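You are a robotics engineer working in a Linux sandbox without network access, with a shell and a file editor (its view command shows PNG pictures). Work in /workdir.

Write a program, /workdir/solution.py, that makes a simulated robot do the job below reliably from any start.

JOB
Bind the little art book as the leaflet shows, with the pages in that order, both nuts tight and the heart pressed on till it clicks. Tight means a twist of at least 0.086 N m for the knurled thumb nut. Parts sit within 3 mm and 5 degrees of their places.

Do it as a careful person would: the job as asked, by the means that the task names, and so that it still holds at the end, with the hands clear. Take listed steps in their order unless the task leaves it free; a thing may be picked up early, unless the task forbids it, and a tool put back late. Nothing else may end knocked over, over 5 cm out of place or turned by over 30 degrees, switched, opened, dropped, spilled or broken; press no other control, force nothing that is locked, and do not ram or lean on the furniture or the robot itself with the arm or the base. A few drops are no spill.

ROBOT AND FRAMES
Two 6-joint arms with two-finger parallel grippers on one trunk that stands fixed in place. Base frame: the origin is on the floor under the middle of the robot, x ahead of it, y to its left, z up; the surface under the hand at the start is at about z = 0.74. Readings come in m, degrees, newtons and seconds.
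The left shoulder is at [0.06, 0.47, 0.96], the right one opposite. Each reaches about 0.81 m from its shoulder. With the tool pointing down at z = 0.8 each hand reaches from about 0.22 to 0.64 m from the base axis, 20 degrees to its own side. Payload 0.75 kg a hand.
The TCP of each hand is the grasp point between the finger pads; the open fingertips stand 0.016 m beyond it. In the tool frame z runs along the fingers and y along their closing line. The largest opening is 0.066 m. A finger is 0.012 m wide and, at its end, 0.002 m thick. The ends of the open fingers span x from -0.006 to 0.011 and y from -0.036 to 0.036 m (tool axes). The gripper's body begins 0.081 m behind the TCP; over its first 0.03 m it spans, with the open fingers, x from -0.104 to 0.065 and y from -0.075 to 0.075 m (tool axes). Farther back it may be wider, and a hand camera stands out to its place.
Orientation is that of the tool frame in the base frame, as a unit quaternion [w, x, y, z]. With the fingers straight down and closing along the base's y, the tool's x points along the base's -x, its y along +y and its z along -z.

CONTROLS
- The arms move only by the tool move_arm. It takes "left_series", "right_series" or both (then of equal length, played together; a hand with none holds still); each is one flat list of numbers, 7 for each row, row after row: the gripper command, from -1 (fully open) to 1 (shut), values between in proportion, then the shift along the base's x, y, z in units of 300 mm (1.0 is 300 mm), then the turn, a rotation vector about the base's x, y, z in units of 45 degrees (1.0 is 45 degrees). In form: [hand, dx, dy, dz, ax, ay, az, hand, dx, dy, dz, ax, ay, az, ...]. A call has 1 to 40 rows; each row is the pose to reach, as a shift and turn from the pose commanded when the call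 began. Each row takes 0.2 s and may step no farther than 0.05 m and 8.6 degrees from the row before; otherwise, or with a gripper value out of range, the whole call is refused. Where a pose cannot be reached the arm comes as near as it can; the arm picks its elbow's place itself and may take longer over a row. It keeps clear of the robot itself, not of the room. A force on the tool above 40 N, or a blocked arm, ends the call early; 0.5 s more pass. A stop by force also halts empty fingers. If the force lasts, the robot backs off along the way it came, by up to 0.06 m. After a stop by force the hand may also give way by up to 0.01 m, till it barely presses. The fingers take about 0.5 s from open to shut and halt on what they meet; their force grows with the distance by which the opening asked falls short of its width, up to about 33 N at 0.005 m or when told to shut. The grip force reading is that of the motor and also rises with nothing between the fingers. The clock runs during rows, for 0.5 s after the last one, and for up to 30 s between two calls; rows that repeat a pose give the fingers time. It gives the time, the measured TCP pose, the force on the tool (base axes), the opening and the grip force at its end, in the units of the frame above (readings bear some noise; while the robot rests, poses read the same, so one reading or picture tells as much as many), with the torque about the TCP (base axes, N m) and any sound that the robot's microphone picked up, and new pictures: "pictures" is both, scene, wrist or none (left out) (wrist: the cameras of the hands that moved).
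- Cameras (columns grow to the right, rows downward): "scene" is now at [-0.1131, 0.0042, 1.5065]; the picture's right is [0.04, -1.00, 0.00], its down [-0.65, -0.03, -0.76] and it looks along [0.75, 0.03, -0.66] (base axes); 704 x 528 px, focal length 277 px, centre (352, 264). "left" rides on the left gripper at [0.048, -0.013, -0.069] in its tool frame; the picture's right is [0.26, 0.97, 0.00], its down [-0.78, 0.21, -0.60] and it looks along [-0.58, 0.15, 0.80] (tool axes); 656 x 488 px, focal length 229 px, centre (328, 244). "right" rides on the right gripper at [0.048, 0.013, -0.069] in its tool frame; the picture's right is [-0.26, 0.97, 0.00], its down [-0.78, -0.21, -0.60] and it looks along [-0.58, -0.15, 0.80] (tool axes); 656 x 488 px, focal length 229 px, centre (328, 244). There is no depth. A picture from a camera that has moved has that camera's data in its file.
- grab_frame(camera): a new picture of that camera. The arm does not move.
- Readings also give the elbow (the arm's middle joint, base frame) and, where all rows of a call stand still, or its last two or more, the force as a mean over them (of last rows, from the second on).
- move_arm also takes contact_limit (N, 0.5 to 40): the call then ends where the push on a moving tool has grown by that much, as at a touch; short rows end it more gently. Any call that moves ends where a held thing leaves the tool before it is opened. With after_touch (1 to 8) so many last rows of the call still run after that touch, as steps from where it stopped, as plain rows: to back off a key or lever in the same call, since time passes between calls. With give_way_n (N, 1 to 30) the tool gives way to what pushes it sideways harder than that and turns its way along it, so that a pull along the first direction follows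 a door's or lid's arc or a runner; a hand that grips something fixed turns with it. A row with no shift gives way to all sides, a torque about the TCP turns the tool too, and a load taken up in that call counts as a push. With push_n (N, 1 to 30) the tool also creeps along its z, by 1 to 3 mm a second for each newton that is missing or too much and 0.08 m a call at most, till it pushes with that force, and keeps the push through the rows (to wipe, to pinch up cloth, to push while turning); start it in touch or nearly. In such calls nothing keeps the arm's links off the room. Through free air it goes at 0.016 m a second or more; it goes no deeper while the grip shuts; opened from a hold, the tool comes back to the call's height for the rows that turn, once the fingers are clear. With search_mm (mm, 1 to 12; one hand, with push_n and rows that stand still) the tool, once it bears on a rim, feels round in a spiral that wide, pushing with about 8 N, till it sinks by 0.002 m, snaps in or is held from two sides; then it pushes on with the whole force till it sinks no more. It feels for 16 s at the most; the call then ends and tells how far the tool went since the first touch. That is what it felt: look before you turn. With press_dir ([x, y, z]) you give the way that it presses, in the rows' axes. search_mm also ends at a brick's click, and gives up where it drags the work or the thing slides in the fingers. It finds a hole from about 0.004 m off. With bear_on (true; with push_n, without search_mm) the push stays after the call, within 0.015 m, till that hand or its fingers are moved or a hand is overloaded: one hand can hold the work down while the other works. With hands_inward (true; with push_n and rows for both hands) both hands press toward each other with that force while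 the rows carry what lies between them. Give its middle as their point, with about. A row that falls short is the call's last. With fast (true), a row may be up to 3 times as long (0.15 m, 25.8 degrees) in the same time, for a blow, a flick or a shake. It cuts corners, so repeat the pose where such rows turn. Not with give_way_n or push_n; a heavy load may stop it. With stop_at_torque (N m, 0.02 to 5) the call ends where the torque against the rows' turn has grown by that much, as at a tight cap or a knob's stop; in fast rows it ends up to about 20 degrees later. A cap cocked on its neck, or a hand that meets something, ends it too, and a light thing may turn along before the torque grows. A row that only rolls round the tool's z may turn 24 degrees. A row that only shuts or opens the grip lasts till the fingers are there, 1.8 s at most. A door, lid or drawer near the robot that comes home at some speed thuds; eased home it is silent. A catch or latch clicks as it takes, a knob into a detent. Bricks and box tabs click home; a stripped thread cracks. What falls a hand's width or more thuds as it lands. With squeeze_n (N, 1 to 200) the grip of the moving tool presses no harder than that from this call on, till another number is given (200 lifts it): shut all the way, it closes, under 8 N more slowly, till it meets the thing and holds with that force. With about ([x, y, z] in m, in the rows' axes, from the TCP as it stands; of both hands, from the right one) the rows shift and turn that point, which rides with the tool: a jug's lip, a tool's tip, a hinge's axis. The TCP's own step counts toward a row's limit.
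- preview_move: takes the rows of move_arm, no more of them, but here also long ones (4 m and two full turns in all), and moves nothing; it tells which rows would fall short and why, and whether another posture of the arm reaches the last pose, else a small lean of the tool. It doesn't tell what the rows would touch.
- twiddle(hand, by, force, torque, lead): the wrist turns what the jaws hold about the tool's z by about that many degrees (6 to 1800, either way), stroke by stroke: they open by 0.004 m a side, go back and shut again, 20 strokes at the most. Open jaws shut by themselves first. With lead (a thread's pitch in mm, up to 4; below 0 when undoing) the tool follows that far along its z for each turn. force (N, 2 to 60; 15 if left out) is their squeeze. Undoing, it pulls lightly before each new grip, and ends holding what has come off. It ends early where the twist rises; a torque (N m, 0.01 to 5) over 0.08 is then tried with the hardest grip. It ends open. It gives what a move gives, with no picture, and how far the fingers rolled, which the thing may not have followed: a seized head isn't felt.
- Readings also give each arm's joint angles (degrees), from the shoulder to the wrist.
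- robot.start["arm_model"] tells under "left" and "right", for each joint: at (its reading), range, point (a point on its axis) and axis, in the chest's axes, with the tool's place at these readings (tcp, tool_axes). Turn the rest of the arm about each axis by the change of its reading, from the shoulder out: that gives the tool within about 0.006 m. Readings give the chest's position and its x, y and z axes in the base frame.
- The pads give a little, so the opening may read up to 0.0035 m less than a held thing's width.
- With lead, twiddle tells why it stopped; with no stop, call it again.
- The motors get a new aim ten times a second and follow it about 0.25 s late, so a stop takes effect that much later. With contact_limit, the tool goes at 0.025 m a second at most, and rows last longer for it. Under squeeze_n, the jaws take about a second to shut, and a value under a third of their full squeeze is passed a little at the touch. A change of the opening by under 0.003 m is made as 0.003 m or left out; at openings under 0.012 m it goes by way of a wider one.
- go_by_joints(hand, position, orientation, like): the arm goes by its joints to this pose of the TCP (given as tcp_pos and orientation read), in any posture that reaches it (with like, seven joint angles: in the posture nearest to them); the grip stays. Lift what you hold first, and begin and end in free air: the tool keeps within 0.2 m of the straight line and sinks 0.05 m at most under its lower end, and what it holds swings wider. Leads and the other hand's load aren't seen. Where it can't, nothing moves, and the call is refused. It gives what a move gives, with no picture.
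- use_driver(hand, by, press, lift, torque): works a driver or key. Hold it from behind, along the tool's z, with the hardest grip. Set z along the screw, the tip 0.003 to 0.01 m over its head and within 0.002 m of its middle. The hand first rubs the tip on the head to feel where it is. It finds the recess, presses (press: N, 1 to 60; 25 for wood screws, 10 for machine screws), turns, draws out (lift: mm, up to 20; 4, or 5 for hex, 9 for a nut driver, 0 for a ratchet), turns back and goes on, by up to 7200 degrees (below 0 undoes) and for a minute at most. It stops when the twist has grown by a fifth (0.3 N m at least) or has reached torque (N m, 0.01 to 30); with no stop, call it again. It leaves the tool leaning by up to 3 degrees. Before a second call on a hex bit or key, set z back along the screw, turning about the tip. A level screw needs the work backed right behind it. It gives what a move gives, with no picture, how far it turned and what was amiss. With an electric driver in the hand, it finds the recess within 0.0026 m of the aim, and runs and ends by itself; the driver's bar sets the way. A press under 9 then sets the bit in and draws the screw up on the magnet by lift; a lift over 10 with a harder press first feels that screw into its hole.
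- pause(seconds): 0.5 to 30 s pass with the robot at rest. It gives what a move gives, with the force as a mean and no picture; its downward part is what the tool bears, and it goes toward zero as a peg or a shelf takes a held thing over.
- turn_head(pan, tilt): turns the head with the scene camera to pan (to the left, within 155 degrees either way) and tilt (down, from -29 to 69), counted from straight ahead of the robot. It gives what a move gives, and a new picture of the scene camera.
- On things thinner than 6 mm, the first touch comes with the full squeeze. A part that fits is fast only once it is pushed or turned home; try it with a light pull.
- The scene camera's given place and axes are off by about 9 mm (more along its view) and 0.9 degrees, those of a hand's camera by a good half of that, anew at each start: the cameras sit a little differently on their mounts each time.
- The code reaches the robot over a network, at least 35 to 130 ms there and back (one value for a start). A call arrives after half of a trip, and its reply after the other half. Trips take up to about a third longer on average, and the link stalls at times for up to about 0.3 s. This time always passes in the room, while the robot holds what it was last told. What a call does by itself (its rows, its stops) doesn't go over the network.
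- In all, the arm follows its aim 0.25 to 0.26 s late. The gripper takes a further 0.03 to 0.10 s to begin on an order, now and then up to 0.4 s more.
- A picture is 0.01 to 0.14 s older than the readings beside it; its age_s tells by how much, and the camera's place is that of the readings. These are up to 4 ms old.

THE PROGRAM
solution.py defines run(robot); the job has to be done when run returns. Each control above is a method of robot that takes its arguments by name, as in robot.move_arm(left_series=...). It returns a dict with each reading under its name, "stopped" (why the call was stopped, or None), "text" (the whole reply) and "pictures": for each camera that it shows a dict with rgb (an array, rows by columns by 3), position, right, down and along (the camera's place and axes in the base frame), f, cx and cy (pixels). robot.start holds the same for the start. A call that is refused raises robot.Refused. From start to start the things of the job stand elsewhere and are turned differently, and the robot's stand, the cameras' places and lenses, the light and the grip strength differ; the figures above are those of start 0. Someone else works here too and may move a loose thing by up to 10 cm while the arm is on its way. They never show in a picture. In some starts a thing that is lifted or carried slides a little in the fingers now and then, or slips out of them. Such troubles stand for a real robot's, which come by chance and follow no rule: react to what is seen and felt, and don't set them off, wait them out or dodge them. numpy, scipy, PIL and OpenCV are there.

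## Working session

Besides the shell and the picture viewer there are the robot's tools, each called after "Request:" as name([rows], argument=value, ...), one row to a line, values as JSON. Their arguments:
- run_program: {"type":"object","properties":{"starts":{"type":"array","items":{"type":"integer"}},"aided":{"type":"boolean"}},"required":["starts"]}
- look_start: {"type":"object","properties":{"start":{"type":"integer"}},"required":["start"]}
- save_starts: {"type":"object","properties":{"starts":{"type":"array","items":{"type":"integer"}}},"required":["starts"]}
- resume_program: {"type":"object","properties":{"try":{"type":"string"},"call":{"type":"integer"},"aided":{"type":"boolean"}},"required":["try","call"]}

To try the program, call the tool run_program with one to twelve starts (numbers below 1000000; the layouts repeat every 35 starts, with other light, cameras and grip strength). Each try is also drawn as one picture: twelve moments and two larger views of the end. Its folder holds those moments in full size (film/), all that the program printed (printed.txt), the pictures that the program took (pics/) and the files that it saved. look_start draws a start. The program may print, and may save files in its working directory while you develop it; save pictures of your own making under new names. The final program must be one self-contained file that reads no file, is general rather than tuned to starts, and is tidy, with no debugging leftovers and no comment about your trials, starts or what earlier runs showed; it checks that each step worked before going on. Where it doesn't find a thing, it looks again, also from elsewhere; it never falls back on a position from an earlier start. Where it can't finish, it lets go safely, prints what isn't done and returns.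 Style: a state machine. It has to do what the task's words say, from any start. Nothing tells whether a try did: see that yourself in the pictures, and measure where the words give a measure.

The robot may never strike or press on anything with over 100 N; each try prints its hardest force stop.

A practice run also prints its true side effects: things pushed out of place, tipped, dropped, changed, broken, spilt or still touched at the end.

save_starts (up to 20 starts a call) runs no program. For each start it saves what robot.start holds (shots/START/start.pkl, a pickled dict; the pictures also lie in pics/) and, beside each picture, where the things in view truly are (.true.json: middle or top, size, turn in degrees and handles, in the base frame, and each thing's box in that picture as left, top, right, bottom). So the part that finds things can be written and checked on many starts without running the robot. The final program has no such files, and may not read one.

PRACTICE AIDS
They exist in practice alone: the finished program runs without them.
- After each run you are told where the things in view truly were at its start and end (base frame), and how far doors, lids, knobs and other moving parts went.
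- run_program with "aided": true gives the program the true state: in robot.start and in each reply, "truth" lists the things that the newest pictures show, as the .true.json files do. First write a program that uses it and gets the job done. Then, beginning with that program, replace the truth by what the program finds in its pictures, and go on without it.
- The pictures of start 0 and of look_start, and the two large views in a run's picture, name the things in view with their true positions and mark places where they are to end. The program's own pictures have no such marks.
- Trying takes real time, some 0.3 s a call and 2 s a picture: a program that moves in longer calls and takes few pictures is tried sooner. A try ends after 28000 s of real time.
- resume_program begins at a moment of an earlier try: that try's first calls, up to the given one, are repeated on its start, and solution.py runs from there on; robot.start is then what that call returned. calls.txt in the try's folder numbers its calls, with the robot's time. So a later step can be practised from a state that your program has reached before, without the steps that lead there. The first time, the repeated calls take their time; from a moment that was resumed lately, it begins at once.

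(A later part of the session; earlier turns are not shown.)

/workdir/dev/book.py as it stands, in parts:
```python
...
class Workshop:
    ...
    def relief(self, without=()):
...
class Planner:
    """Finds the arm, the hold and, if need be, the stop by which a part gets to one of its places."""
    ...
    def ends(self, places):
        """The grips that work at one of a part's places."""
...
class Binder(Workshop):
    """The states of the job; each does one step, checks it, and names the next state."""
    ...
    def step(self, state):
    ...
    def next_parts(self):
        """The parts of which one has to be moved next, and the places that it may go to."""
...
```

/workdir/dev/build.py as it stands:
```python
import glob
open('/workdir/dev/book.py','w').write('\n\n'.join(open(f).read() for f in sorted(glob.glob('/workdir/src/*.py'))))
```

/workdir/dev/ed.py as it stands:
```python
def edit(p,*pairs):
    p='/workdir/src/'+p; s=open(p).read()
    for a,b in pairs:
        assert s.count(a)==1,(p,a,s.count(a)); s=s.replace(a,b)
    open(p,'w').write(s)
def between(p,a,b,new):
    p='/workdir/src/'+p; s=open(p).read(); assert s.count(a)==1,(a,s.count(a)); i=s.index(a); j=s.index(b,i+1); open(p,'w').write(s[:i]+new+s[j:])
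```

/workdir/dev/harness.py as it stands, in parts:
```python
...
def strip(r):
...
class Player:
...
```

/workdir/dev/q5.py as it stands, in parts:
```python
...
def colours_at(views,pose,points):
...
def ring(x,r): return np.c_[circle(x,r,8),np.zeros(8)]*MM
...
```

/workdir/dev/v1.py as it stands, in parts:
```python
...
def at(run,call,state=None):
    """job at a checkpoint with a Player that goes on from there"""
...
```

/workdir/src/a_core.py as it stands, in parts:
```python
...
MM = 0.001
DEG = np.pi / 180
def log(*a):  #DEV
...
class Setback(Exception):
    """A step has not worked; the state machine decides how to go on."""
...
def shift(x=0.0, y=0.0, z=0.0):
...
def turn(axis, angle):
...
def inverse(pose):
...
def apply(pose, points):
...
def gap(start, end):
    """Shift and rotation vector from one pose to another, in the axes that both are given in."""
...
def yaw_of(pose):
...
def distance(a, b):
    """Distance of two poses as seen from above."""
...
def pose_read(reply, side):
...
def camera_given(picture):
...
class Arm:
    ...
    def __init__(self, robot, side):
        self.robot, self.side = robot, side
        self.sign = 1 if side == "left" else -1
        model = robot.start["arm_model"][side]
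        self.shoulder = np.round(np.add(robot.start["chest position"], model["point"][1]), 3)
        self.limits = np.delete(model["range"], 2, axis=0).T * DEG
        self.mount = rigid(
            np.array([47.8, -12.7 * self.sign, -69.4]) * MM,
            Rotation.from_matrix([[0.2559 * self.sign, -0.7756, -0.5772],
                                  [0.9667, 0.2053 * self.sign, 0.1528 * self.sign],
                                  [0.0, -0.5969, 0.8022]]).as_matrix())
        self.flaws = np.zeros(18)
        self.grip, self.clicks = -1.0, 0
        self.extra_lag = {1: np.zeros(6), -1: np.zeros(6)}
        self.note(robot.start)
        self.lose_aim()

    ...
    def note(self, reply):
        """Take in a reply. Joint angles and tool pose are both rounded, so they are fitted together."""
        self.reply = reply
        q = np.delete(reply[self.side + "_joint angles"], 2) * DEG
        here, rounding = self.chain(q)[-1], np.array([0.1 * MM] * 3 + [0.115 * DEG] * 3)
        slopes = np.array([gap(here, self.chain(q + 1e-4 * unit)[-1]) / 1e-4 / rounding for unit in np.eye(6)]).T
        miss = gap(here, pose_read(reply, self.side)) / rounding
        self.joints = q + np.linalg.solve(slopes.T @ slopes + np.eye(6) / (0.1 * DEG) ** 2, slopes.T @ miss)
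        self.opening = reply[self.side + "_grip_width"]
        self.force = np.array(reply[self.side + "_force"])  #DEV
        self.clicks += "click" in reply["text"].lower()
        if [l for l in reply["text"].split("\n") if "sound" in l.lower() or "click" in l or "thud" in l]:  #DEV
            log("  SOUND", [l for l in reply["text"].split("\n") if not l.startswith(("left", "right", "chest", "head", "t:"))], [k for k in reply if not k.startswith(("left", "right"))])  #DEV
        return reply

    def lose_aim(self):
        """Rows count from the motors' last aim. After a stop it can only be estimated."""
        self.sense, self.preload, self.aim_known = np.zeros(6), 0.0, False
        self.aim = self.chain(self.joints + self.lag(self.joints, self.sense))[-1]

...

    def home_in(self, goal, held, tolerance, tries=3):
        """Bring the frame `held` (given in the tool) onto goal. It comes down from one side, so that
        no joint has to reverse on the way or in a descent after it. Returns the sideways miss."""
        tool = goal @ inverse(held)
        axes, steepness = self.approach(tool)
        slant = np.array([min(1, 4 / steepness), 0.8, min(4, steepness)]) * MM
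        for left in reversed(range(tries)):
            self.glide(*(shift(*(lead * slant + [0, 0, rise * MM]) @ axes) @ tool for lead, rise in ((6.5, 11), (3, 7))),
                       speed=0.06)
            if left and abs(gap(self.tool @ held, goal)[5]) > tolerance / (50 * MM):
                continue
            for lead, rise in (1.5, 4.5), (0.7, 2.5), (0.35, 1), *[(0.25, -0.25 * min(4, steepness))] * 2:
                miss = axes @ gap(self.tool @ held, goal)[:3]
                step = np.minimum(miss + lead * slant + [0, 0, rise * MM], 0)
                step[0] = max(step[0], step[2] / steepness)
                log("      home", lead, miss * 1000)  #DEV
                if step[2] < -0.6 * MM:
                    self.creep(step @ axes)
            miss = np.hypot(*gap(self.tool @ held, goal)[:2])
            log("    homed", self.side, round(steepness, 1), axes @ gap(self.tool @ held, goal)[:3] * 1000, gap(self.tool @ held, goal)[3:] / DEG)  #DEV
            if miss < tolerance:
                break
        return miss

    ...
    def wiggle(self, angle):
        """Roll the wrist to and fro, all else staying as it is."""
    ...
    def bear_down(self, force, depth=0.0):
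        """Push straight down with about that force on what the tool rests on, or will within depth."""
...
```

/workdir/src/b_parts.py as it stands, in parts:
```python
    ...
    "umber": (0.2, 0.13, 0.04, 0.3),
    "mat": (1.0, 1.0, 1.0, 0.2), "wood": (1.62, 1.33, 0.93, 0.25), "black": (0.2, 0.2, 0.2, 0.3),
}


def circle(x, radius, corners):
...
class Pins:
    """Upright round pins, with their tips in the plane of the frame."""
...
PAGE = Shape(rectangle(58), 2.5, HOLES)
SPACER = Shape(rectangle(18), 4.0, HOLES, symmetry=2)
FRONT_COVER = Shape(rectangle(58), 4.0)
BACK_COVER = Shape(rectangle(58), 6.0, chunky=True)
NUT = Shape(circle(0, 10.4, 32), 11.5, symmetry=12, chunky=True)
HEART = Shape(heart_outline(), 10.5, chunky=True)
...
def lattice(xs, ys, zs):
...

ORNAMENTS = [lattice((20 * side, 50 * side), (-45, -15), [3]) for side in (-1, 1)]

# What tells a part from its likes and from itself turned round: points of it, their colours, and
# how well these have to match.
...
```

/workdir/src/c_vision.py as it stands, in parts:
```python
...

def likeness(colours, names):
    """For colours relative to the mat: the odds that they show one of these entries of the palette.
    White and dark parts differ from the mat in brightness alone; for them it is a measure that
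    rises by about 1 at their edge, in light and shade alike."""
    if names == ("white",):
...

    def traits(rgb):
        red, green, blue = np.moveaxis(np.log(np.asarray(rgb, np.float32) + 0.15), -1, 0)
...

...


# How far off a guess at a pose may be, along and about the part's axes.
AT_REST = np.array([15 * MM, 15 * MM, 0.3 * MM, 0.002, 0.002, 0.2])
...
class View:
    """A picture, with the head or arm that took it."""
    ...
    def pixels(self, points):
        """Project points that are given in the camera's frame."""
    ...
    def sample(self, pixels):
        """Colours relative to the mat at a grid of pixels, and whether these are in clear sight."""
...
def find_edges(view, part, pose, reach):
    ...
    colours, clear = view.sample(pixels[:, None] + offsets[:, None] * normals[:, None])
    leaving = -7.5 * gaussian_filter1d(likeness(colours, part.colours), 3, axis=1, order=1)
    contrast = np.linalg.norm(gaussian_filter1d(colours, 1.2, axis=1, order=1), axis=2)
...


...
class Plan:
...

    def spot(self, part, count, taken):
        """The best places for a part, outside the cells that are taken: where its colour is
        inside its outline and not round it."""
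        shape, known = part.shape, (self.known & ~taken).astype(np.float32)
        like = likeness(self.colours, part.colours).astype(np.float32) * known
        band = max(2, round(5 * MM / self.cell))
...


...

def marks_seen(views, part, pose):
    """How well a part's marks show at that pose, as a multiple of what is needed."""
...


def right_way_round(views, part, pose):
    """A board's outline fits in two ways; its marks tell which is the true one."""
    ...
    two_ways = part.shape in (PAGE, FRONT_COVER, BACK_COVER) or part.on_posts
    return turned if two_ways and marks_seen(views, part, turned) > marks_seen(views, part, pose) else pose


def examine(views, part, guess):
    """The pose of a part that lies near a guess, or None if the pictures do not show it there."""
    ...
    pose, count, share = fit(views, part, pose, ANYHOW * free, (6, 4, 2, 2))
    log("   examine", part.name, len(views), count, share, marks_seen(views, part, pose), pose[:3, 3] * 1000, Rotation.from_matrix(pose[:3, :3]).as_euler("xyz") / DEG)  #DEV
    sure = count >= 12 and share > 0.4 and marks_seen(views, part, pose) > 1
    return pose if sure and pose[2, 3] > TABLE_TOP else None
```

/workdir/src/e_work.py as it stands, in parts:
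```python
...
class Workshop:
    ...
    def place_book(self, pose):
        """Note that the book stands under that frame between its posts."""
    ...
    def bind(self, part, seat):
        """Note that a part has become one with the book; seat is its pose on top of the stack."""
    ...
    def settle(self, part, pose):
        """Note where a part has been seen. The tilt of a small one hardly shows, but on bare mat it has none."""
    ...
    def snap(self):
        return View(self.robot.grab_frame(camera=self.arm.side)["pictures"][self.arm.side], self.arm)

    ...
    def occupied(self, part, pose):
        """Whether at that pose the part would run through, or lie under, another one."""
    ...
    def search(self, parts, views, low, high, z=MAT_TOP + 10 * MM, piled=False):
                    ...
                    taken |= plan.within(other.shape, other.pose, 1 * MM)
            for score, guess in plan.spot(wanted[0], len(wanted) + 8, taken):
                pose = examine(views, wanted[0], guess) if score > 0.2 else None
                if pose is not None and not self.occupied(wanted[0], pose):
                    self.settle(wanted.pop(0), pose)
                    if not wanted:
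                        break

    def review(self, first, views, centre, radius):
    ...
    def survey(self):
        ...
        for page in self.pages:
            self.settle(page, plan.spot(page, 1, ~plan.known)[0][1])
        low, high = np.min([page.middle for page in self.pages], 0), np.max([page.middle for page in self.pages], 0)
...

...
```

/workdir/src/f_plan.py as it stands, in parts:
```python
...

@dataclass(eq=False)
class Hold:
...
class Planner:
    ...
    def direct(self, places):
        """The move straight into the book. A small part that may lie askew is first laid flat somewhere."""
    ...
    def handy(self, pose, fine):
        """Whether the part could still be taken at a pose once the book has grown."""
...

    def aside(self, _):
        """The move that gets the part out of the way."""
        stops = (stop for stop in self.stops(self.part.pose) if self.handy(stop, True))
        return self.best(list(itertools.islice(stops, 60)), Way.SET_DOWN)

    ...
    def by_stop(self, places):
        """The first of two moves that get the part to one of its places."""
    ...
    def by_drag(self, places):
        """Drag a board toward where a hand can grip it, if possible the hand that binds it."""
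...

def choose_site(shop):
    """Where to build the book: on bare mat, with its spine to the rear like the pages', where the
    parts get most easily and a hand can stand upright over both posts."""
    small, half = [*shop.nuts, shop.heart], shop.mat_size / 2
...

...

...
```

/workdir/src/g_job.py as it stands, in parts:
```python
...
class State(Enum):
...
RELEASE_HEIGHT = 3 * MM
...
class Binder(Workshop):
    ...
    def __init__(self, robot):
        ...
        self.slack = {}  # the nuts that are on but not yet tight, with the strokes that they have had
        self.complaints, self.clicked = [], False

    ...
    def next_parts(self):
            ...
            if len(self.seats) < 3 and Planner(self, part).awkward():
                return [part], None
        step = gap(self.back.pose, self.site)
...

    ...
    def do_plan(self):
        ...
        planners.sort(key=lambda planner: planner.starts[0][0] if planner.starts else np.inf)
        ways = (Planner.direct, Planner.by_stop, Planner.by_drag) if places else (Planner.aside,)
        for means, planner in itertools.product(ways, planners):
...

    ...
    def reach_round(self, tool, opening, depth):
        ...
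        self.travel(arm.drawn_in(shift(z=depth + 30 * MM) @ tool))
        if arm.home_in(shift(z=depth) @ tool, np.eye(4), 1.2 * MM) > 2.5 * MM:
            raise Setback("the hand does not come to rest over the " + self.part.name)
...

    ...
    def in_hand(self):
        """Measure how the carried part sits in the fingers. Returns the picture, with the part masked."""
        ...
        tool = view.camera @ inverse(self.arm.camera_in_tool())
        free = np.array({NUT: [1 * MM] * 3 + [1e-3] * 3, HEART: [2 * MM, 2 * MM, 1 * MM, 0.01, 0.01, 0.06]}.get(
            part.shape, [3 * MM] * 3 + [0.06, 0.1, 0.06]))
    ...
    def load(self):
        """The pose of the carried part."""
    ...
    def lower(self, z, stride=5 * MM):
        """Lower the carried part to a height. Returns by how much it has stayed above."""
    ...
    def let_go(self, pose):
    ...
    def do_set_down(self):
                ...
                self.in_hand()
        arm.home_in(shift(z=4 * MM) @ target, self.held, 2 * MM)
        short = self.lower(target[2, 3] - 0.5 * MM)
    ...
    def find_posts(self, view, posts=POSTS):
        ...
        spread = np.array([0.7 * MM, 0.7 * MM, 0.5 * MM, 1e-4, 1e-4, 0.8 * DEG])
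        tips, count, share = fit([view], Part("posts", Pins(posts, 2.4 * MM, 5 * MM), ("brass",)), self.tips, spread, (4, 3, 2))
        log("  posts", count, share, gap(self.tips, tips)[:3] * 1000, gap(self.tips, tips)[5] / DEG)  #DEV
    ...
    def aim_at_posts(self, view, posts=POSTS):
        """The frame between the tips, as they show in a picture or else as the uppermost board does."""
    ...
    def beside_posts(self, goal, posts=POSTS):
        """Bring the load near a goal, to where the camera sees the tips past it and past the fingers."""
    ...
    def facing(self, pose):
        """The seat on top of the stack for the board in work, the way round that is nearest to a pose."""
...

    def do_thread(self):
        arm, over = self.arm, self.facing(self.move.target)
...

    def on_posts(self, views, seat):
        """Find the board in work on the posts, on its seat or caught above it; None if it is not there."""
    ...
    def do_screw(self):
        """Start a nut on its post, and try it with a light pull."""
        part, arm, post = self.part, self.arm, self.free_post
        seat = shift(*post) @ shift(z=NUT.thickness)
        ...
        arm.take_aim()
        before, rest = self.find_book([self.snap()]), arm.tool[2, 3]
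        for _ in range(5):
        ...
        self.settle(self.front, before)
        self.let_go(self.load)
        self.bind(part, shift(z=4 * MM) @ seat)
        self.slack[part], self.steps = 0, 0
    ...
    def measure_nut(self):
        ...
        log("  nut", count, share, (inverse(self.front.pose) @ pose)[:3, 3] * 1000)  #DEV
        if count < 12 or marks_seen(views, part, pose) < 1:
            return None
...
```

```bash
cd /workdir; cat > dev/s10.py <<'EOF'
import re,sys,glob,numpy as np
for f in sorted(sum([glob.glob(f'runs/{a}*/notes.txt') for a in sys.argv[1:]],[])):
    part=None;k=0
    for l in open(f):
        n=[float(x) for x in re.findall(r'-?\d+\.?\d*',l)]
        if l.startswith('PLAN'): part=l.split()[1]; side='L' if ' left ' in l else 'R'; k=0
        if l.startswith('@'): call=n[0]
        if 'in hand' in l:
            k+=1
            if part in('nut','heart') or np.linalg.norm(n[2:5])>(2 if k==1 else .8) or np.linalg.norm(n[5:8])>(2.5 if k==1 else 1): print(f.split('/')[1],call,part,side,k,l.strip())
        if 'started' in l or 'pulled' in l or 'SETBACK' in l: print('      ',l.strip()[:150])
EOF
python3 dev/s10.py 035 036 | cut -c1-150
```

```text
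035_start14 101.0 nut L 1 in hand 15 0.83 [ 0.07 -1.02  0.37] [-0.  0.  0.]
035_start14 208.0 spacer R 2 in hand 35 0.58 [ 0.07 -0.17  0.11] [ 0.2  -1.07  0.02]
035_start14 788.0 nut L 1 in hand 16 0.89 [ 0.11 -0.27  0.07] [-0. -0.  0.]
035_start14 788.0 nut L 2 in hand 17 0.94 [ 0.34 -0.35  0.61] [ 0.  0. -0.]
       started [ 0.8  -1.61 -2.19]
       pulled 1.92 2.68 [-0.3  0.  -4.8]
035_start14 1163.0 nut L 1 in hand 9 0.53 [-0.41 -0.36 -1.9 ] [ 0.  0. -0.]
035_start14 1191.0 nut R 1 in hand 13 0.72 [ 0.04 -0.5  -0.83] [-0. -0.  0.]
035_start14 1191.0 nut R 2 in hand 17 0.94 [0.97 0.07 1.08] [ 0. -0.  0.]
       started [-0.33  0.94 -1.83]
       pulled 4.4 3.0 [-0.6 -1.6 -3.3]
035_start14 1564.0 heart L 1 in hand 11 0.61 [ 0.13 -0.42 -0.83] [ 2.22  3.61 -1.17]
035_start14 1593.0 heart L 1 in hand 19 0.83 [ 0.6  -0.03 -0.74] [0.66 3.37 0.2 ]
036_start1 216.0 spacer R 2 in hand 35 0.64 [ 0.21 -0.21  0.71] [-0.28 -1.26  0.21]
036_start1 296.0 spacer R 2 in hand 31 0.56 [ 0.21 -0.03  0.17] [-0.21  1.66  0.18]
036_start1 509.0 yellow R 2 in hand 45 0.56 [ 0.14 -0.65 -3.31] [ 0.24  1.94 -0.65]
036_start1 550.0 spacer R 2 in hand 36 0.65 [-0.01 -0.02 -0.23] [ 0.13 -1.26  0.03]
036_start1 788.0 nut L 1 in hand 14 0.93 [-0.07  0.14 -0.9 ] [-0. -0. -0.]
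036_start1 788.0 nut L 2 in hand 15 0.94 [ 0.36 -1.    1.62] [-0.  0.  0.]
       started [ 0.48 -0.22 -2.77]
       pulled 4.4 4.05 [-0.4  1.  -3.1]
036_start1 980.0 nut L 1 in hand 15 0.94 [-0.1   0.08 -0.3 ] [ 0. -0. -0.]
036_start1 980.0 nut L 2 in hand 16 1.0 [ 0.8  -1.29  2.77] [-0. -0. -0.]
       started [ 0.41 -0.05 -1.04]
       pulled 3.69 0.96 [-0.6  0.5 -4.8]
       SETBACK SCREW Setback('the nut has not caught the thread')
036_start1 1012.0 nut L 3 in hand 11 0.69 [ 0.48 -0.44 -0.31] [-0. -0.  0.]
036_start1 1012.0 nut L 4 in hand 7 0.41 [-0.65 -2.15 -0.94] [-0.  0. -0.]
       SETBACK SCREW Setback('the nut does not show in the hand')
036_start1 1017.0 nut L 5 in hand 3 0.19 [0.18 2.62 1.03] [ 0. -0.  0.]
       SETBACK SCREW Setback('the nut does not show in the hand')
       SETBACK SET_DOWN Setback('a move was cut short: stopped in row 20 (left hand): the held thing left the tool; the commanded pose is now the meas
036_start11 181.0 spacer R 2 in hand 32 0.58 [ 0.15 -0.14  0.67] [-0.43 -1.12  0.14]
       SETBACK THREAD Setback('a move was cut short: stopped in row 7 (right hand): the held thing left the tool; the commanded pose is now the measur
036_start11 423.0 spacer R 2 in hand 31 0.56 [ 0.11 -0.22  0.77] [-0.49 -0.48  0.01]
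036_start11 695.0 spacer R 2 in hand 33 0.6 [0.28 0.02 0.64] [-0.77  0.63  0.27]
       SETBACK THREAD Setback('the holes have missed the posts')
036_start11 725.0 spacer R 3 in hand 30 0.55 [-0.   -0.85  4.39] [-1.97  0.39  0.01]
036_start11 725.0 spacer R 4 in hand 34 0.62 [-0.16  0.07 -0.6 ] [ 0.34  0.97 -0.14]
       SETBACK THREAD Setback('the book is not where it was')
       SETBACK THREAD Setback('the holes have missed the posts')
036_start11 759.0 spacer R 7 in hand 31 0.53 [ 0.15  0.27 -0.11] [ 2.44  0.55 -1.7 ]
036_start14 142.0 nut L 1 in hand 17 0.94 [-0.11 -0.32 -0.12] [-0.  0. -0.]
036_start14 683.0 spacer R 2 in hand 35 0.61 [ 0.04 -0.09  0.03] [-0.05  1.02  0.05]
036_start14 885.0 nut L 1 in hand 13 0.72 [0.01 0.02 0.18] [-0.  0.  0.]
036_start14 885.0 nut L 2 in hand 18 1.0 [ 0.16 -0.27  0.33] [ 0. -0. -0.]
       started [ 1.03 -0.75 -2.33]
       SETBACK SCREW Setback('the book is not where it was')
036_start14 915.0 nut L 3 in hand 11 0.61 [ 0.93 -0.21  1.44] [ 0. -0. -0.]
036_start14 915.0 nut L 4 in hand 17 0.94 [-0.29  0.05 -0.15] [ 0. -0. -0.]
       SETBACK SCREW Setback('the book is not where it was')
036_start14 920.0 nut L 5 in hand 14 0.78 [ 0.12 -0.14  0.18] [ 0.  0. -0.]
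036_start14 920.0 nut L 6 in hand 17 0.94 [-0.13  0.22 -0.34] [0. 0. 0.]
       SETBACK SCREW Setback('the book is not where it was')
036_start14 924.0 nut L 7 in hand 14 0.88 [-0.4  -1.92  5.4 ] [-0. -0. -0.]
       SETBACK SET_DOWN Setback('a move was cut short: stopped in row 5 (left hand): the force on the tool passed its limit at 44 N (the readings are 
036_start15 144.0 nut L 1 in hand 18 1.0 [-0.02  1.34  0.17] [-0.  0.  0.]
036_start15 565.0 spacer R 2 in hand 48 0.8 [ 0.01 -0.22 -2.26] [-0.09  2.85 -0.57]
       SETBACK PICK Setback('there is no room for the hand')
036_start15 785.0 spacer R 2 in hand 43 0.73 [-0.01  0.12 -0.41] [ 0.06  1.11 -0.06]
036_start15 855.0 nut L 1 in hand 15 0.83 [0.08 0.42 0.14] [ 0. -0.  0.]
036_start15 855.0 nut L 2 in hand 15 0.88 [ 0.42 -0.45  0.68] [0. 0. 0.]
       started [-0.77  0.3  -2.11]
       pulled 4.21 4.45 [ 1.2 -2.5 -4.6]
036_start15 1075.0 nut L 1 in hand 15 0.79 [-0.12 -0.16 -0.75] [-0.  0.  0.]
036_start15 1075.0 nut L 2 in hand 15 0.88 [ 0.45 -1.05  1.71] [0. 0. 0.]
       started [ 0.71 -1.53 -1.83]
       pulled 2.72 0.88 [ 0.1  0.8 -5. ]
       SETBACK SCREW Setback('the nut has not caught the thread')
036_start15 1102.0 nut L 3 in hand 12 0.71 [-1.32  0.47 -4.02] [-0. -0. -0.]
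       SETBACK SCREW Setback('a move was cut short: stopped in row 21 (left hand): the held thing left the tool; the commanded pose is now the measure
036_start4 462.0 yellow L 2 in hand 37 0.47 [ 0.17  0.19 -1.01] [0.74 0.49 0.21]
036_start7 393.0 spacer L 2 in hand 52 0.9 [-0.07  0.16 -0.  ] [-0.41  1.06 -0.02]
```

```bash
cd /workdir; cat dev/p1.py; ls shots | head -40; grep -h "site\|PLAN\|SETBACK" runs/036_start0/notes.txt | head -20
```

```text
import sys; sys.path.insert(0,'/workdir/dev')
from book import *
import json,glob,pickle,time
class R: pass
def world(s,rng):
    r=R(); r.start=pickle.load(open(f'/workdir/shots/{s}/start.pkl','rb')); w=Binder(r)
    T={}
    for f in glob.glob(f'/workdir/shots/{s}/pics/*.true.json'):
        for t in json.load(open(f))['things']: T[(t['name'],tuple(t['centre']))]=t
    g=lambda n:[t for k,t in T.items() if k[0]==n]
    def P(t,sh,z): return level(*t['centre'][:2],z,t['yaw']*DEG)@shift(*-sh.middle)
    w.back.pose=P(g('back cover')[0],BACK_COVER,.752); w.front.pose=P(g('front cover')[0],FRONT_COVER,.757)
    F=level(*w.front.middle,yaw_of(w.front.pose)+np.pi/2)
    for p,(x,y) in zip(w.pages,((-100,350),(-200,495),(-100,0),(0,495),(-200,0),(-200,350),(-100,495))): p.pose=level(*apply(F,[x*MM,y*MM,0])[:2],.7555,yaw_of(w.front.pose))@shift(*-PAGE.middle)
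    for k,p in enumerate(w.spacers): p.pose=level(*apply(F,[(-235+46*k)*MM,-.145,0])[:2],.757,yaw_of(w.front.pose)+np.pi)
    done=[]
    for p in (*w.nuts,w.heart):
        while True:
            c=apply(F,[rng.uniform(-.25,.05),rng.uniform(.07,.28),0])
            if np.hypot(*(c-w.back.middle)[:2])>.09 and all(np.hypot(*(c-d)[:2])>.05 for d in done): break
        done.append(c); p.pose=level(*c[:2],MAT_TOP+p.shape.thickness,rng.uniform(-3.2,3.2))
    for p in w.parts: p.lost=False
    w.enter_mat(w.pages+w.spacers); return w
def d(m):
    t=m.part.pose@m.hold.tool; lean=-np.degrees(np.arcsin(t[2,0]))
    return f"{m.part.name[:2]}:{m.arm.side[0]}{-lean:.0f}{'(%.0f)'%(1000*m.arm.spare(m.target@m.hold.tool)) if m.way is Way.BIND and m.arm.spare(m.target@m.hold.tool)<.05 else ''}{'' if m.way is Way.BIND else '>' if m.way is Way.SET_DOWN else 'D%.0f/%.0f'%(1000*distance(m.part.pose,m.target),m.hold.opening*1000)}"
if __name__=='__main__':
  import book; book.log=lambda *a:None
  for s in map(int,sys.argv[1:]):
    t=time.time(); w=world(s%100,np.random.default_rng(s)); out=[]
    for k in range(40):
        if w.do_plan() is State.FINISH: break
        m=w.move; out.append(d(m)); p=m.part
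        if m.way is not Way.BIND or p is w.back: p.pose=m.target
        elif p.shape in BOARDS: w.place_book(w.back.pose); w.bind(p,w.facing(m.target))
        else: w.bind(p,inverse(w.stack_top)@m.target)
    print(s,(w.back.middle[:2]*1000).round(),' '.join(out),w.complaints,len(w.loose),f'{time.time()-t:.0f}s',flush=True)
0
1
10
11
12
13
14
15
16
17
18
19
2
3
4
5
6
7
8
9
@ 84 PLAN 153
site [450.46 144.73 752.  ]
PLAN back cover left direct [623.9  189.98 751.45] [470.45 145.3  752.  ] 1.08
@ 117 PLAN 197
PLAN blue page left direct [520.3  276.44 755.5 ] [469.46 146.16 756.92] 0.0
@ 155 PLAN 219
```

```bash
cd /workdir/dev; cat > q8.py <<'EOF'
from v1 import *
import book,sys; book.log=lambda *a:None
def picture(job,f='/tmp/m.png'):
    r=job.relief(); H=r.heights[100:520,200:950]; im=cv2.applyColorMap(np.clip((H-.738)/.03*255,0,255).astype(np.uint8),cv2.COLORMAP_VIRIDIS)
    cv2.imwrite(f,im[::-1,::-1])
if __name__=='__main__':
    job,st,P=at('036_start0',155); picture(job)
    for p in job.parts: print(p.name,p.middle*1000)
    parts,places=job.next_parts()
    for p in parts:
        pl=Planner(job,p); print(len(pl.starts),{a.side for _,a,_ in pl.starts},{a.side for a,_ in pl.ends(places)})
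EOF
python3 q8.py
```

```text
blue page [447.44 145.61 754.5 ]
purple page [416.4  418.86 755.5 ]
pink page [529.48 -73.63 755.5 ]
orange page [616.43 424.12 755.5 ]
yellow page [429.41 -76.29 755.5 ]
green page [420.25 273.79 755.5 ]
red page [516.35 421.52 755.5 ]
spacer [ 624.91 -216.46  757.  ]
spacer [ 578.99 -217.54  757.  ]
spacer [ 670.64 -215.3   757.  ]
spacer [ 533.02 -218.81  757.  ]
spacer [ 487.08 -219.94  757.  ]
spacer [ 395.02 -222.39  757.  ]
spacer [ 441.1 -221.2  757. ]
back cover [447.44 145.61 752.  ]
front cover [629.14 -71.33 756.22]
nut [524.9  175.38 757.54]
nut [452.49  33.43 757.8 ]
heart [396.72  68.93 757.38]
18 {'right'} {'left'}
44 {'right'} {'left'}
0 set() {'left'}
60 {'right'} {'left'}
70 {'right'} {'left'}
72 {'right'} {'left'}
72 {'right'} {'left'}
```

View /tmp/m.png

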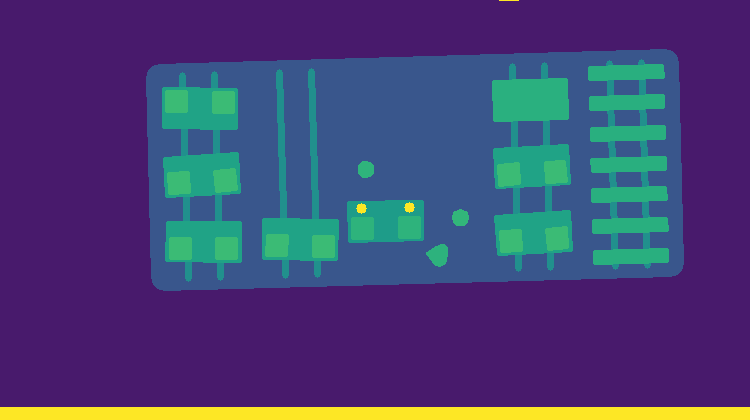

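```bash
cd /workdir; cat > /tmp/e1.py <<'EOF'
from ed import *
edit('a_core.py',
('''        self.grip, self.clicks = -1.0, 0
''','''        self.grip, self.clicks = -1.0, 0
        self.bias, self.pictures = np.zeros(3), 0
'''),
('''        miss = gap(here, pose_read(reply, self.side)) / rounding
''','''        miss = gap(here, shift(*self.bias) @ pose_read(reply, self.side)) / rounding
'''),
('''    def lose_aim(self):''','''    def photograph(self):
        """Take a picture. The camera's place in it shows by how much the tool's reading is biased."""
        reply = self.robot.grab_frame(camera=self.side)
        picture, self.pictures = reply["pictures"][self.side], self.pictures + 1
        bias = gap(pose_read(reply, self.side), camera_given(picture) @ inverse(self.mount))[:3]
        self.bias += (np.clip(bias, -2 * MM, 2 * MM) - self.bias) / self.pictures
        return picture

    def lose_aim(self):'''),
('def home_in(self, goal, held, tolerance, tries=3):','def home_in(self, goal, held, tolerance, tries=6):'),
)
edit('e_work.py',
('''View(self.robot.grab_frame(camera=self.arm.side)["pictures"][self.arm.side], self.arm)''','''View(self.arm.photograph(), self.arm)'''),
('''            for score, guess in plan.spot(wanted[0], len(wanted) + 8, taken):
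                pose = examine(views, wanted[0], guess) if score > 0.2 else None
                if pose is not None and not self.occupied(wanted[0], pose):
                    self.settle(wanted.pop(0), pose)
                    if not wanted:
                        break
''','''            for measure in (presence, likeness) if kind[1] in GREYS else (likeness,):
                for score, guess in plan.spot(wanted[0], len(wanted) + 6, taken, measure) if wanted else ():
                    pose = examine(views, wanted[0], guess) if wanted and score > 0.2 else None
                    if pose is not None and not self.occupied(wanted[0], pose):
                        self.settle(wanted.pop(0), pose)
'''),
('plan.spot(page, 1, ~plan.known)[0][1]','plan.spot(page, 1, ~plan.known, likeness)[0][1]'),
)
between('c_vision.py','def likeness(','    def traits(','''def likeness(colours, names):
    """For colours relative to the mat: the odds that they show one of these entries of the palette."""

''')
edit('c_vision.py',
('''# How far off a guess at a pose may be''','''def presence(colours, names):
    """A measure that rises by about 1 at the edge of a part with these colours. White and dark
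    parts differ from the mat in brightness alone; theirs works in light and shade alike."""
    if names not in GREYS:
        return likeness(colours, names)
    if names == ("white",):
        return np.log(np.clip(colours.min(-1), 0.55, 2.5)) / 0.9
    greyness = np.clip(1.6 - 5 * np.ptp(colours, axis=-1) / (colours.max(-1) + 0.15), 0, 1)
    return greyness * np.log(1.15 / np.clip(colours.max(-1), 0.3, 1.15)) / 0.45 - 0.3


# How far off a guess at a pose may be'''),
('gaussian_filter1d(likeness(colours, part.colours), 3','gaussian_filter1d(presence(colours, part.colours), 3'),
('def spot(self, part, count, taken):','def spot(self, part, count, taken, measure):'),
('''where its colour is
        inside its outline and not round it."""''','''where a measure of its
        colour is high inside its outline and low round it."""'''),
('like = likeness(self.colours, part.colours)','like = measure(self.colours, part.colours)'),
('marks_seen(views, part, turned) > marks_seen(views, part, pose)','marks_seen(views, part, turned)[0] > marks_seen(views, part, pose)[0]'),
('share > 0.4 and marks_seen(views, part, pose) > 1','share > 0.4 and min(marks_seen(views, part, pose)) > 1'),
('count, share, marks_seen(views, part, pose), pose[:3, 3] * 1000','count, share, np.array(marks_seen(views, part, pose)), pose[:3, 3] * 1000'),
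)
between('c_vision.py','def marks_seen(','def right_way_round(','''def colours_at(views, pose, points):
    """The colours at some points of a part, from all the pictures that show them."""
    samples = [view.sample(view.pixels(apply(inverse(view.camera) @ pose, points))[None]) for view in views]
    return np.concatenate([colours[clear] for colours, clear in samples])


def holes_seen(views, pose):
    """How much the fainter of a board's holes stands out from the face round it."""
    contrasts = []
    for x in -36, 36:
        hole, face = (np.log(colours_at(views, pose, ring(x, radius)) + 0.15) for radius in (1.3, 5.5))
        if len(hole) and len(face):
            contrasts.append(np.linalg.norm(hole - np.median(face, axis=0), axis=1).mean())
    return min(contrasts, default=0.0)


def marks_seen(views, part, pose):
    """How well each of a part's marks shows at that pose, as a multiple of what is needed.
    The first is the one that tells which way round it lies."""
    marks = []
    if part.shape in (PAGE, SPACER):
        marks.append(1.5 + np.cos(yaw_of(pose) - yaw_of(part.pose)) if part.on_posts else holes_seen(views, pose) / 0.35)
    for points, names, needed in MARKS[part.shape]:
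        colours = colours_at(views, pose, points)
        marks.append(likeness(colours, names or part.colours).mean() / needed if len(colours) else 0.0)
    return marks


''')
between('b_parts.py','# What tells a part','@dataclass','''# What tells a part from its likes: points of it, their colours if not its own, and how well these have to match.
FACE = np.concatenate([ring(x, 5.5) for x in (-36, 0, 36)])
MARKS = {
    PAGE: [(FACE, None, 0.5)],
    SPACER: [(FACE, None, 0.25)],
    FRONT_COVER: [(lattice([*range(-48, -16, 2), *range(17, 49, 2)], (-31, -29, -27), [0]), ("white", "wood"), 0.3),
                  (lattice(range(-48, 49, 8), (-14, -8), [0]), ("dark", "black"), 0.45),
                  (lattice(range(-48, 49, 8), [-43], [0]), ("dark", "black"), 0.45)],
    BACK_COVER: [(lattice((-36, 36), [0], range(15, 55, 2)), ("brass",), 0.12),
                 (lattice(range(-48, 49, 8), (-43, -14, -8), [0]), ("dark", "black"), 0.5)],
    NUT: [(lattice((-8, -4, 4, 8), (-6, 6), (-2, -8)), ("brass",), 0.25)],
    HEART: [(lattice((-8, -4, 4, 8), (-2, 2, 6), [0]), None, 0.3)],
}


''')
edit('b_parts.py',
('''ORNAMENTS =''','''def ring(x, radius):
    return np.c_[circle(x, radius, 8), np.zeros(8)] * MM


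ORNAMENTS ='''),
('''"black": (0.2, 0.2, 0.2, 0.3),
}
''','''"black": (0.2, 0.2, 0.2, 0.3),
}
GREYS = ("white",), ("dark",)
'''))
edit('f_plan.py',
('''    def aside(self, _):
        """The move that gets the part out of the way."""
        stops = (stop for stop in self.stops(self.part.pose) if self.handy(stop, True))
''','''    def aside(self, spots):
        """The move that gets the part out of the book's way, and away from some other spots."""
        stops = (stop for stop in self.stops(self.part.pose)
                 if all(distance(stop, spot) > 0.09 for spot in spots) and self.handy(stop, True))
'''),
('''

def choose_site(shop):''','''
    def by_clearing(self, places):
        """Move a small part away that stands in the way of this one, or of the stop that it needs."""
        small = [part for part in self.shop.loose if part.shape in (NUT, HEART) and part is not self.part]
        unhindered = Planner(self.shop, self.part, without=small)
        move = unhindered.direct(places) or unhindered.by_stop(places) or unhindered.by_drag(places)
        if not (move and small):
            return None
        spots = [pose @ shift(*self.part.shape.middle) for pose in (self.part.pose, move.target)]
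        nearest = min(small, key=lambda part: min(distance(part.pose, spot) for spot in spots))
        return Planner(self.shop, nearest).aside(spots)


def choose_site(shop):'''))
edit('g_job.py',
('return [part], None','return [part], []'),
('Planner.by_stop, Planner.by_drag) if places','Planner.by_stop, Planner.by_drag, Planner.by_clearing) if places'),
('self.complaints, self.clicked = [], False','self.complaints, self.clicked, self.clicks = [], False, 0'),
('{NUT: [1 * MM] * 3 + [1e-3] * 3,','{NUT: [1 * MM, 1 * MM, 0.1 * MM] + [1e-3] * 3,'),
('Pins(posts, 2.4 * MM, 5 * MM)','Pins(posts, 2.2 * MM, 5 * MM)'),
('if count < 12 or marks_seen(views, part, pose) < 1:','if count < 12 or min(marks_seen(views, part, pose)) < 1:'),
('np.eye(4), 1.2 * MM) > 2.5 * MM','np.eye(4), 1.2 * MM, tries=4) > 2.5 * MM'),
('arm.home_in(shift(z=4 * MM) @ target, self.held, 2 * MM)','arm.home_in(shift(z=4 * MM) @ target, self.held, 2 * MM, tries=2)'),
)
between('g_job.py','    def do_thread(self):','    def on_posts(','''    def work_down(self, z, stride, wiggles):
        """Lower the carried board to a height; where it catches, bear on it lightly and wiggle it.
        Returns whether it has got there."""
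        arm, angles = self.arm, [angle * DEG for angle in range(3, 3 + wiggles)]
        while (short := self.lower(z, stride)) > 1.5 * MM:
            while self.load[2, 3] - z > short - 1.2 * MM:
                log("  caught", short * 1000, gap(self.load, self.tips @ self.facing(self.move.target))[:3] * 1000, arm.force)  #DEV
                if not angles:
                    return False
                arm.bear_down(7)
                arm.wiggle(angles.pop(0))
        return True

    def do_thread(self):
        """Put a board over the tips, past the step where the posts widen, and down to the stack."""
        arm, over = self.arm, self.facing(self.move.target)
        self.beside_posts(self.tips @ over)
        tips = self.aim_at_posts(self.in_hand())
        arm.home_in(shift(z=1.5 * MM) @ tips @ over, self.held, 0.6 * MM)
        start, lowest = (tips @ over)[2, 3], (self.stack_top @ over)[2, 3] + RELEASE_HEIGHT
        if not self.work_down(start - 4 * MM, 3 * MM, wiggles=1):
            raise Setback("the holes have missed the posts")
        if self.work_down(np.clip(lowest, start - 10 * MM, start - 8 * MM), 4 * MM, wiggles=3):
            self.work_down(lowest, 7 * MM, wiggles=2)
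        if self.part is self.front:
            arm.wiggle(2.5 * DEG)  # It ends at the step, and may rest there on one side unfelt.
        log("  threaded", gap(self.stack_top @ over, self.load)[:3] * 1000, gap(self.stack_top @ over, self.load)[5] / DEG, arm.force)  #DEV
        self.place_book(self.load @ inverse(over))
        self.let_go(self.stack_top @ over)
        return State.SEAT

''')
between('g_job.py','        """Start a nut on its post','        part, arm, post','''        """Set a nut on its post and give it its first turn."""
''')
between('g_job.py','''        before, rest = self.find_book''','''        self.let_go(self.load)
        self.bind(part, shift(z=4''','')
EOF
PYTHONPATH=$PYTHONPATH:dev python3 /tmp/e1.py && python3 dev/build.py && grep -n "def do_screw" -A18 src/g_job.py && cd dev && (for s in 0 100 200 300; do python3 p1.py $s; done)
```

```text
403:    def do_screw(self):
404-        """Set a nut on its post and give it its first turn."""
405-        part, arm, post = self.part, self.arm, self.free_post
406-        seat = shift(*post) @ shift(z=NUT.thickness)
407-        over = inverse(self.tips) @ arm.wound_back(self.tips @ seat @ inverse(self.held)) @ self.held
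408-        self.beside_posts(self.tips @ over, post[None])
409-        tips = self.aim_at_posts(self.in_hand(), post[None])
410-        arm.home_in(shift(z=2 * MM) @ tips @ over, self.held, 0.6 * MM)
411-        arm.sink(4 * MM, 2 * MM)
412-        arm.roll(arm.roll_left, 10 * DEG, push_n=6)
413-        log("  started", gap(self.tips @ over, self.load)[:3] * 1000)  #DEV
414-        arm.take_aim()
415-        self.let_go(self.load)
416-        self.bind(part, shift(z=4 * MM) @ seat)
417-        self.slack[part], self.steps = 0, 0
418-        return State.PLAN
419-
420-    def measure_nut(self):
421-        """Find the nut in work on the book. Returns the point of the cover under it, or None if it has come off."""
0 [448. 141.] nu:l30> ba:l30 bl:l20 sp:r25> sp:l-0 pu:l20 sp:r25> sp:l-0 pi:r25> pi:l-0 sp:r25> sp:l-0 or:l20 sp:r20> sp:l-0 ye:l30 sp:r20> sp:l30 gr:l20 sp:r25D50/66 sp:r20> sp:l30 re:l20 sp:r-40D90/66 sp:r20> sp:l30 fr:r-40D120/18 fr:r20> fr:l30 nu:l-0 nu:l-0> nu:l-0(44) he:r-45> he:l-0 [] 0 19s
100 [419. 104.] ba:l30 bl:l20 sp:r25D10/66 nu:l15> sp:r20> sp:l5 pu:l20 sp:r20> sp:l5 pi:r20> pi:r40(31) sp:r15> sp:l-0 or:l20 sp:r15> sp:l-0 ye:r40(32) sp:r15> sp:l5 gr:l20 sp:r25> sp:l5 re:l20 sp:r-40D90/66 sp:r15> sp:l5 fr:r-40D90/18 fr:r40(31) nu:l-0 nu:l-0(39) he:l10 [] 0 22s
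200 [418. 140.] ba:l30 bl:l20 sp:r25D10/66 nu:l-0> he:l15> sp:r20> sp:l-0 pu:l20 sp:r20> sp:l-0 pi:r25> pi:l-0 sp:r20> sp:l-0 or:l20 sp:r20> sp:l-0 ye:l30 sp:r20> sp:l30 gr:l20 sp:r25> sp:l30 re:l20 sp:r-40D90/66 sp:r20> sp:l30 fr:r-40D120/18 fr:r20> fr:l30 nu:l-0 nu:l-15> nu:l-0 he:l-0 [] 0 25s
300 [418. 140.] ba:l30 bl:l20 sp:r25D10/66 nu:l15> sp:r25> sp:l-0 pu:l20 sp:r25> sp:l-0 pi:r25> pi:l-0 sp:r25> sp:l-0 or:l20 sp:r20> sp:l-0 ye:l30 sp:r20> sp:l30 gr:l20 sp:r25> sp:l30 re:l20 sp:r-40D90/66 sp:r20> sp:l30 fr:r-40D120/18 fr:r20> fr:l30 nu:l-0 nu:l30> nu:l-0 he:l10 [] 0 22s
```

```bash
cd /workdir/dev; cat > q9.py <<'EOF'
from v1 import *
import book,sys,time
L=[]; book.log=lambda *a:L.append(a)
for name in sys.argv[1:]:
    P=Player('/workdir/runs/'+name); t=time.time(); L.clear(); job=Binder(P); job.step(State.SURVEY); T=P.log[0][2].get('truth',[])
    print(name,f'{time.time()-t:.0f}s','lost',[p.name for p in job.parts if p.lost],'bias',[a.bias*1000 for a in job.arms])
    for a in L:
        if 'examine' in a[0]:
            ok=a[3]>=12 and a[4]>.4 and min(a[5])>1
            if (ok and min(a[5])<1.5) or (ok and a[4]<.55) or (not ok and a[4]>.5): print('    ',ok,a[1:5],a[5],a[6])
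EOF
(python3 q9.py 036_start{0,1,4,7} > /tmp/a.txt &  python3 q9.py 036_start{11,14,15,17} > /tmp/b.txt; wait; cat /tmp/a.txt /tmp/b.txt)
```

```text
Traceback (most recent call last):
  File "/workdir/dev/q9.py", line 5, in <module>
    P=Player('/workdir/runs/'+name); t=time.time(); L.clear(); job=Binder(P); job.step(State.SURVEY); T=P.log[0][2].get('truth',[])
                                                                              ~~~~~~~~^^^^^^^^^^^^^^
  File "/workdir/dev/book.py", line 1561, in step
    return getattr(self, "do_" + state.name.lower())()
           ~~~~~~~~~~~~~~~~~~~~~~~~~~~~~~~~~~~~~~~~~^^
  File "/workdir/dev/book.py", line 1571, in do_survey
    self.survey()
    ~~~~~~~~~~~^^
  File "/workdir/dev/book.py", line 1203, in survey
    views = self.first_pictures(low, high)
  File "/workdir/dev/book.py", line 1235, in first_pictures
    for view in self.look_at(target, arm.sign * yaw * DEG, lean * DEG, height, leeway=0.3)]
                ~~~~~~~~~~~~^^^^^^^^^^^^^^^^^^^^^^^^^^^^^^^^^^^^^^^^^^^^^^^^^^^^^^^^^^^^^^
  File "/workdir/dev/book.py", line 1120, in look_at
    return [self.snap()]
            ~~~~~~~~~^^
  File "/workdir/dev/book.py", line 1091, in snap
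    return View(self.arm.photograph(), self.arm)
                ~~~~~~~~~~~~~~~~~~~^^
  File "/workdir/dev/book.py", line 256, in photograph
    bias = gap(pose_read(reply, self.side), camera_given(picture) @ inverse(self.mount))[:3]
               ~~~~~~~~~^^^^^^^^^^^^^^^^^^
  File "/workdir/dev/book.py", line 120, in pose_read
    w, x, y, z = reply[side + "_orientation"]
                 ~~~~~^^^^^^^^^^^^^^^^^^^^^^^
KeyError: 'left_orientation'
Traceback (most recent call last):
  File "/workdir/dev/q9.py", line 5, in <module>
    P=Player('/workdir/runs/'+name); t=time.time(); L.clear(); job=Binder(P); job.step(State.SURVEY); T=P.log[0][2].get('truth',[])
                                                                              ~~~~~~~~^^^^^^^^^^^^^^
  File "/workdir/dev/book.py", line 1561, in step
    return getattr(self, "do_" + state.name.lower())()
           ~~~~~~~~~~~~~~~~~~~~~~~~~~~~~~~~~~~~~~~~~^^
  File "/workdir/dev/book.py", line 1571, in do_survey
    self.survey()
    ~~~~~~~~~~~^^
  File "/workdir/dev/book.py", line 1203, in survey
    views = self.first_pictures(low, high)
  File "/workdir/dev/book.py", line 1235, in first_pictures
    for view in self.look_at(target, arm.sign * yaw * DEG, lean * DEG, height, leeway=0.3)]
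                ~~~~~~~~~~~~^^^^^^^^^^^^^^^^^^^^^^^^^^^^^^^^^^^^^^^^^^^^^^^^^^^^^^^^^^^^^^
  File "/workdir/dev/book.py", line 1120, in look_at
    return [self.snap()]
            ~~~~~~~~~^^
  File "/workdir/dev/book.py", line 1091, in snap
    return View(self.arm.photograph(), self.arm)
                ~~~~~~~~~~~~~~~~~~~^^
  File "/workdir/dev/book.py", line 256, in photograph
    bias = gap(pose_read(reply, self.side), camera_given(picture) @ inverse(self.mount))[:3]
               ~~~~~~~~~^^^^^^^^^^^^^^^^^^
  File "/workdir/dev/book.py", line 120, in pose_read
    w, x, y, z = reply[side + "_orientation"]
                 ~~~~~^^^^^^^^^^^^^^^^^^^^^^^
KeyError: 'left_orientation'
```

```bash
cd /workdir/dev; python3 - <<'EOF'
import pickle
L=pickle.load(open('/workdir/runs/036_start1/rec.pkl','rb'))
for n,kw,r in L:
    if n=='grab_frame': print(kw,{k:v for k,v in r.items() if k not in('truth','pictures')}); print(r['pictures']); break
EOF
```

```text
{'camera': 'left'} {'stopped': None, 'text': 'taken', 'taken': ''}
{'left': {'position': array([0.3093, 0.4008, 0.9307]), 'right': array([-0.9669, -0.2335,  0.1025]), 'down': array([-0.208 ,  0.9548,  0.2126]), 'along': array([-0.1475,  0.1843, -0.9718]), 'f': 229.3, 'cx': 328.0, 'cy': 244.0, 'age_s': 0.05}}
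```

```bash
cd /workdir; cat > /tmp/e1.py <<'EOF'
from ed import *
edit('a_core.py',
('''        reply = self.robot.grab_frame(camera=self.side)
        picture, self.pictures = reply["pictures"][self.side], self.pictures + 1
        bias = gap(pose_read(reply, self.side),''','''        picture = self.robot.grab_frame(camera=self.side)["pictures"][self.side]
        self.pictures += 1
        bias = gap(pose_read(self.reply, self.side),'''))
EOF
PYTHONPATH=$PYTHONPATH:dev python3 /tmp/e1.py && python3 dev/build.py; cd dev; (python3 q9.py 036_start{0,1,4,7} > /tmp/a.txt &  python3 q9.py 036_start{11,14,15,17} > /tmp/b.txt; wait; cat /tmp/a.txt /tmp/b.txt)
```

```text
036_start0 22s lost [] bias [array([-0.72,  0.07, -0.11]), array([ 0.36,  0.42, -0.17])]
036_start1 22s lost [] bias [array([ 0.54, -0.  ,  0.04]), array([-0.22, -0.21, -0.17])]
036_start4 24s lost [] bias [array([-0.7 ,  0.28,  0.05]), array([ 0.26,  0.25, -0.13])]
     True ('front cover', 6, np.int64(195), np.float64(0.47911547911547914)) [2.08 1.53 1.02] [326.28 -52.38 753.21]
     False ('front cover', 6, np.int64(176), np.float64(0.5057471264367817)) [1.15 0.83 0.64] [ 359.83 -103.11  744.55]
036_start7 23s lost [] bias [array([-0.38,  0.42,  0.11]), array([ 0.55,  0.16, -0.07])]
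036_start11 23s lost [] bias [array([-0.58, -0.08,  0.08]), array([ 0.25,  0.46, -0.17])]
     True ('front cover', 6, np.int64(188), np.float64(0.48704663212435234)) [1.89 1.74 1.16] [ 275.53 -281.17  756.6 ]
036_start14 22s lost [] bias [array([-0.59,  0.49,  0.07]), array([ 0.37,  0.14, -0.23])]
036_start15 23s lost [] bias [array([ 0.88, -0.03,  0.19]), array([-0.  , -0.46, -0.2 ])]
     True ('heart', 6, np.int64(87), np.float64(0.46774193548387094)) [1.95] [206.46  52.46 753.87]
036_start17 23s lost [] bias [array([-0.51,  0.17,  0.1 ]), array([ 0.18,  0.23, -0.11])]
```

```bash
cd /workdir; cat > /tmp/e1.py <<'EOF'
from ed import *
edit('b_parts.py',
('''                  (lattice(range(-48, 49, 8), [-43], [0]), ("dark", "black"), 0.45)],
''','''                  (lattice(range(-48, 49, 8), [-43], [0]), ("dark", "black"), 0.45),
                  (lattice((-10, -7, 7, 10), (-30, -26), [0]), ("dark", "black", "crimson"), 0.45)],
'''))
EOF
PYTHONPATH=$PYTHONPATH:dev python3 /tmp/e1.py && python3 dev/build.py; cd dev; cat >> q9.py <<'EOF'
    print('     front',job.front.middle*1000,[t['centre'] for t in T if 'front' in t['name']],[a[3:6] for a in L if 'examine' in a[0] and a[1]=='front cover'][-1], sum('examine' in a[0] and a[1]=='front cover' for a in L))
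EOF
(python3 q9.py 036_start{0,1,4,7} > /tmp/a.txt &  python3 q9.py 036_start{11,14,15,17} > /tmp/b.txt; wait; cat /tmp/a.txt /tmp/b.txt)
```

```text
036_start0 23s lost [] bias [array([-0.72,  0.07, -0.11]), array([ 0.36,  0.42, -0.17])]
     front [629.28 -71.38 756.19] [[0.636, -0.075, 0.757]] (np.int64(187), np.float64(0.603225806451613), array([2.52, 2.03, 2.05, 2.04], dtype=float32)) 1
036_start1 24s lost [] bias [array([ 0.54, -0.  ,  0.04]), array([-0.22, -0.21, -0.17])]
     front [514.49 -60.18 756.01] [[0.512, -0.059, 0.757]] (np.int64(188), np.float64(0.5766871165644172), array([2.52, 1.96, 1.99, 1.98], dtype=float32)) 1
036_start4 24s lost [] bias [array([-0.7 ,  0.28,  0.05]), array([ 0.26,  0.25, -0.13])]
     False ('front cover', 6, np.int64(176), np.float64(0.5057471264367817)) [1.15 0.83 0.64 1.09] [ 359.83 -103.11  744.55]
     front [535.09 114.05 756.98] [[0.528, 0.116, 0.757]] (np.int64(240), np.float64(0.6798866855524079), array([2.33, 2.05, 2.04, 2.04], dtype=float32)) 8
036_start7 23s lost [] bias [array([-0.38,  0.42,  0.11]), array([ 0.55,  0.16, -0.07])]
     front [478.93  68.4  756.05] [[0.479, 0.072, 0.757]] (np.int64(290), np.float64(0.725), array([2.29, 2.06, 2.07, 2.07], dtype=float32)) 1
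036_start11 26s lost [] bias [array([-0.58, -0.08,  0.08]), array([ 0.25,  0.46, -0.17])]
     front [ 487.31 -120.47  756.22] [[0.481, -0.122, 0.757]] (np.int64(161), np.float64(0.5875912408759124), array([2.32, 1.96, 2.  , 1.98], dtype=float32)) 2
036_start14 24s lost [] bias [array([-0.59,  0.49,  0.07]), array([ 0.37,  0.14, -0.23])]
     front [546.23 -85.9  756.47] [[0.547, -0.087, 0.757]] (np.int64(230), np.float64(0.7098765432098766), array([2.53, 1.89, 1.92, 1.9 ], dtype=float32)) 1
036_start15 25s lost [] bias [array([ 0.88, -0.03,  0.19]), array([-0.  , -0.46, -0.2 ])]
     True ('heart', 6, np.int64(87), np.float64(0.46774193548387094)) [1.95] [206.46  52.46 753.87]
     front [473.92 -28.71 756.09] [[0.477, -0.028, 0.757]] (np.int64(266), np.float64(0.6472019464720195), array([2.17, 2.04, 2.06, 2.06], dtype=float32)) 1
036_start17 24s lost [] bias [array([-0.51,  0.17,  0.1 ]), array([ 0.18,  0.23, -0.11])]
     front [536.92  64.11 756.6 ] [[0.539, 0.062, 0.757]] (np.int64(208), np.float64(0.6227544910179641), array([2.61, 2.02, 2.03, 2.03], dtype=float32)) 1
```

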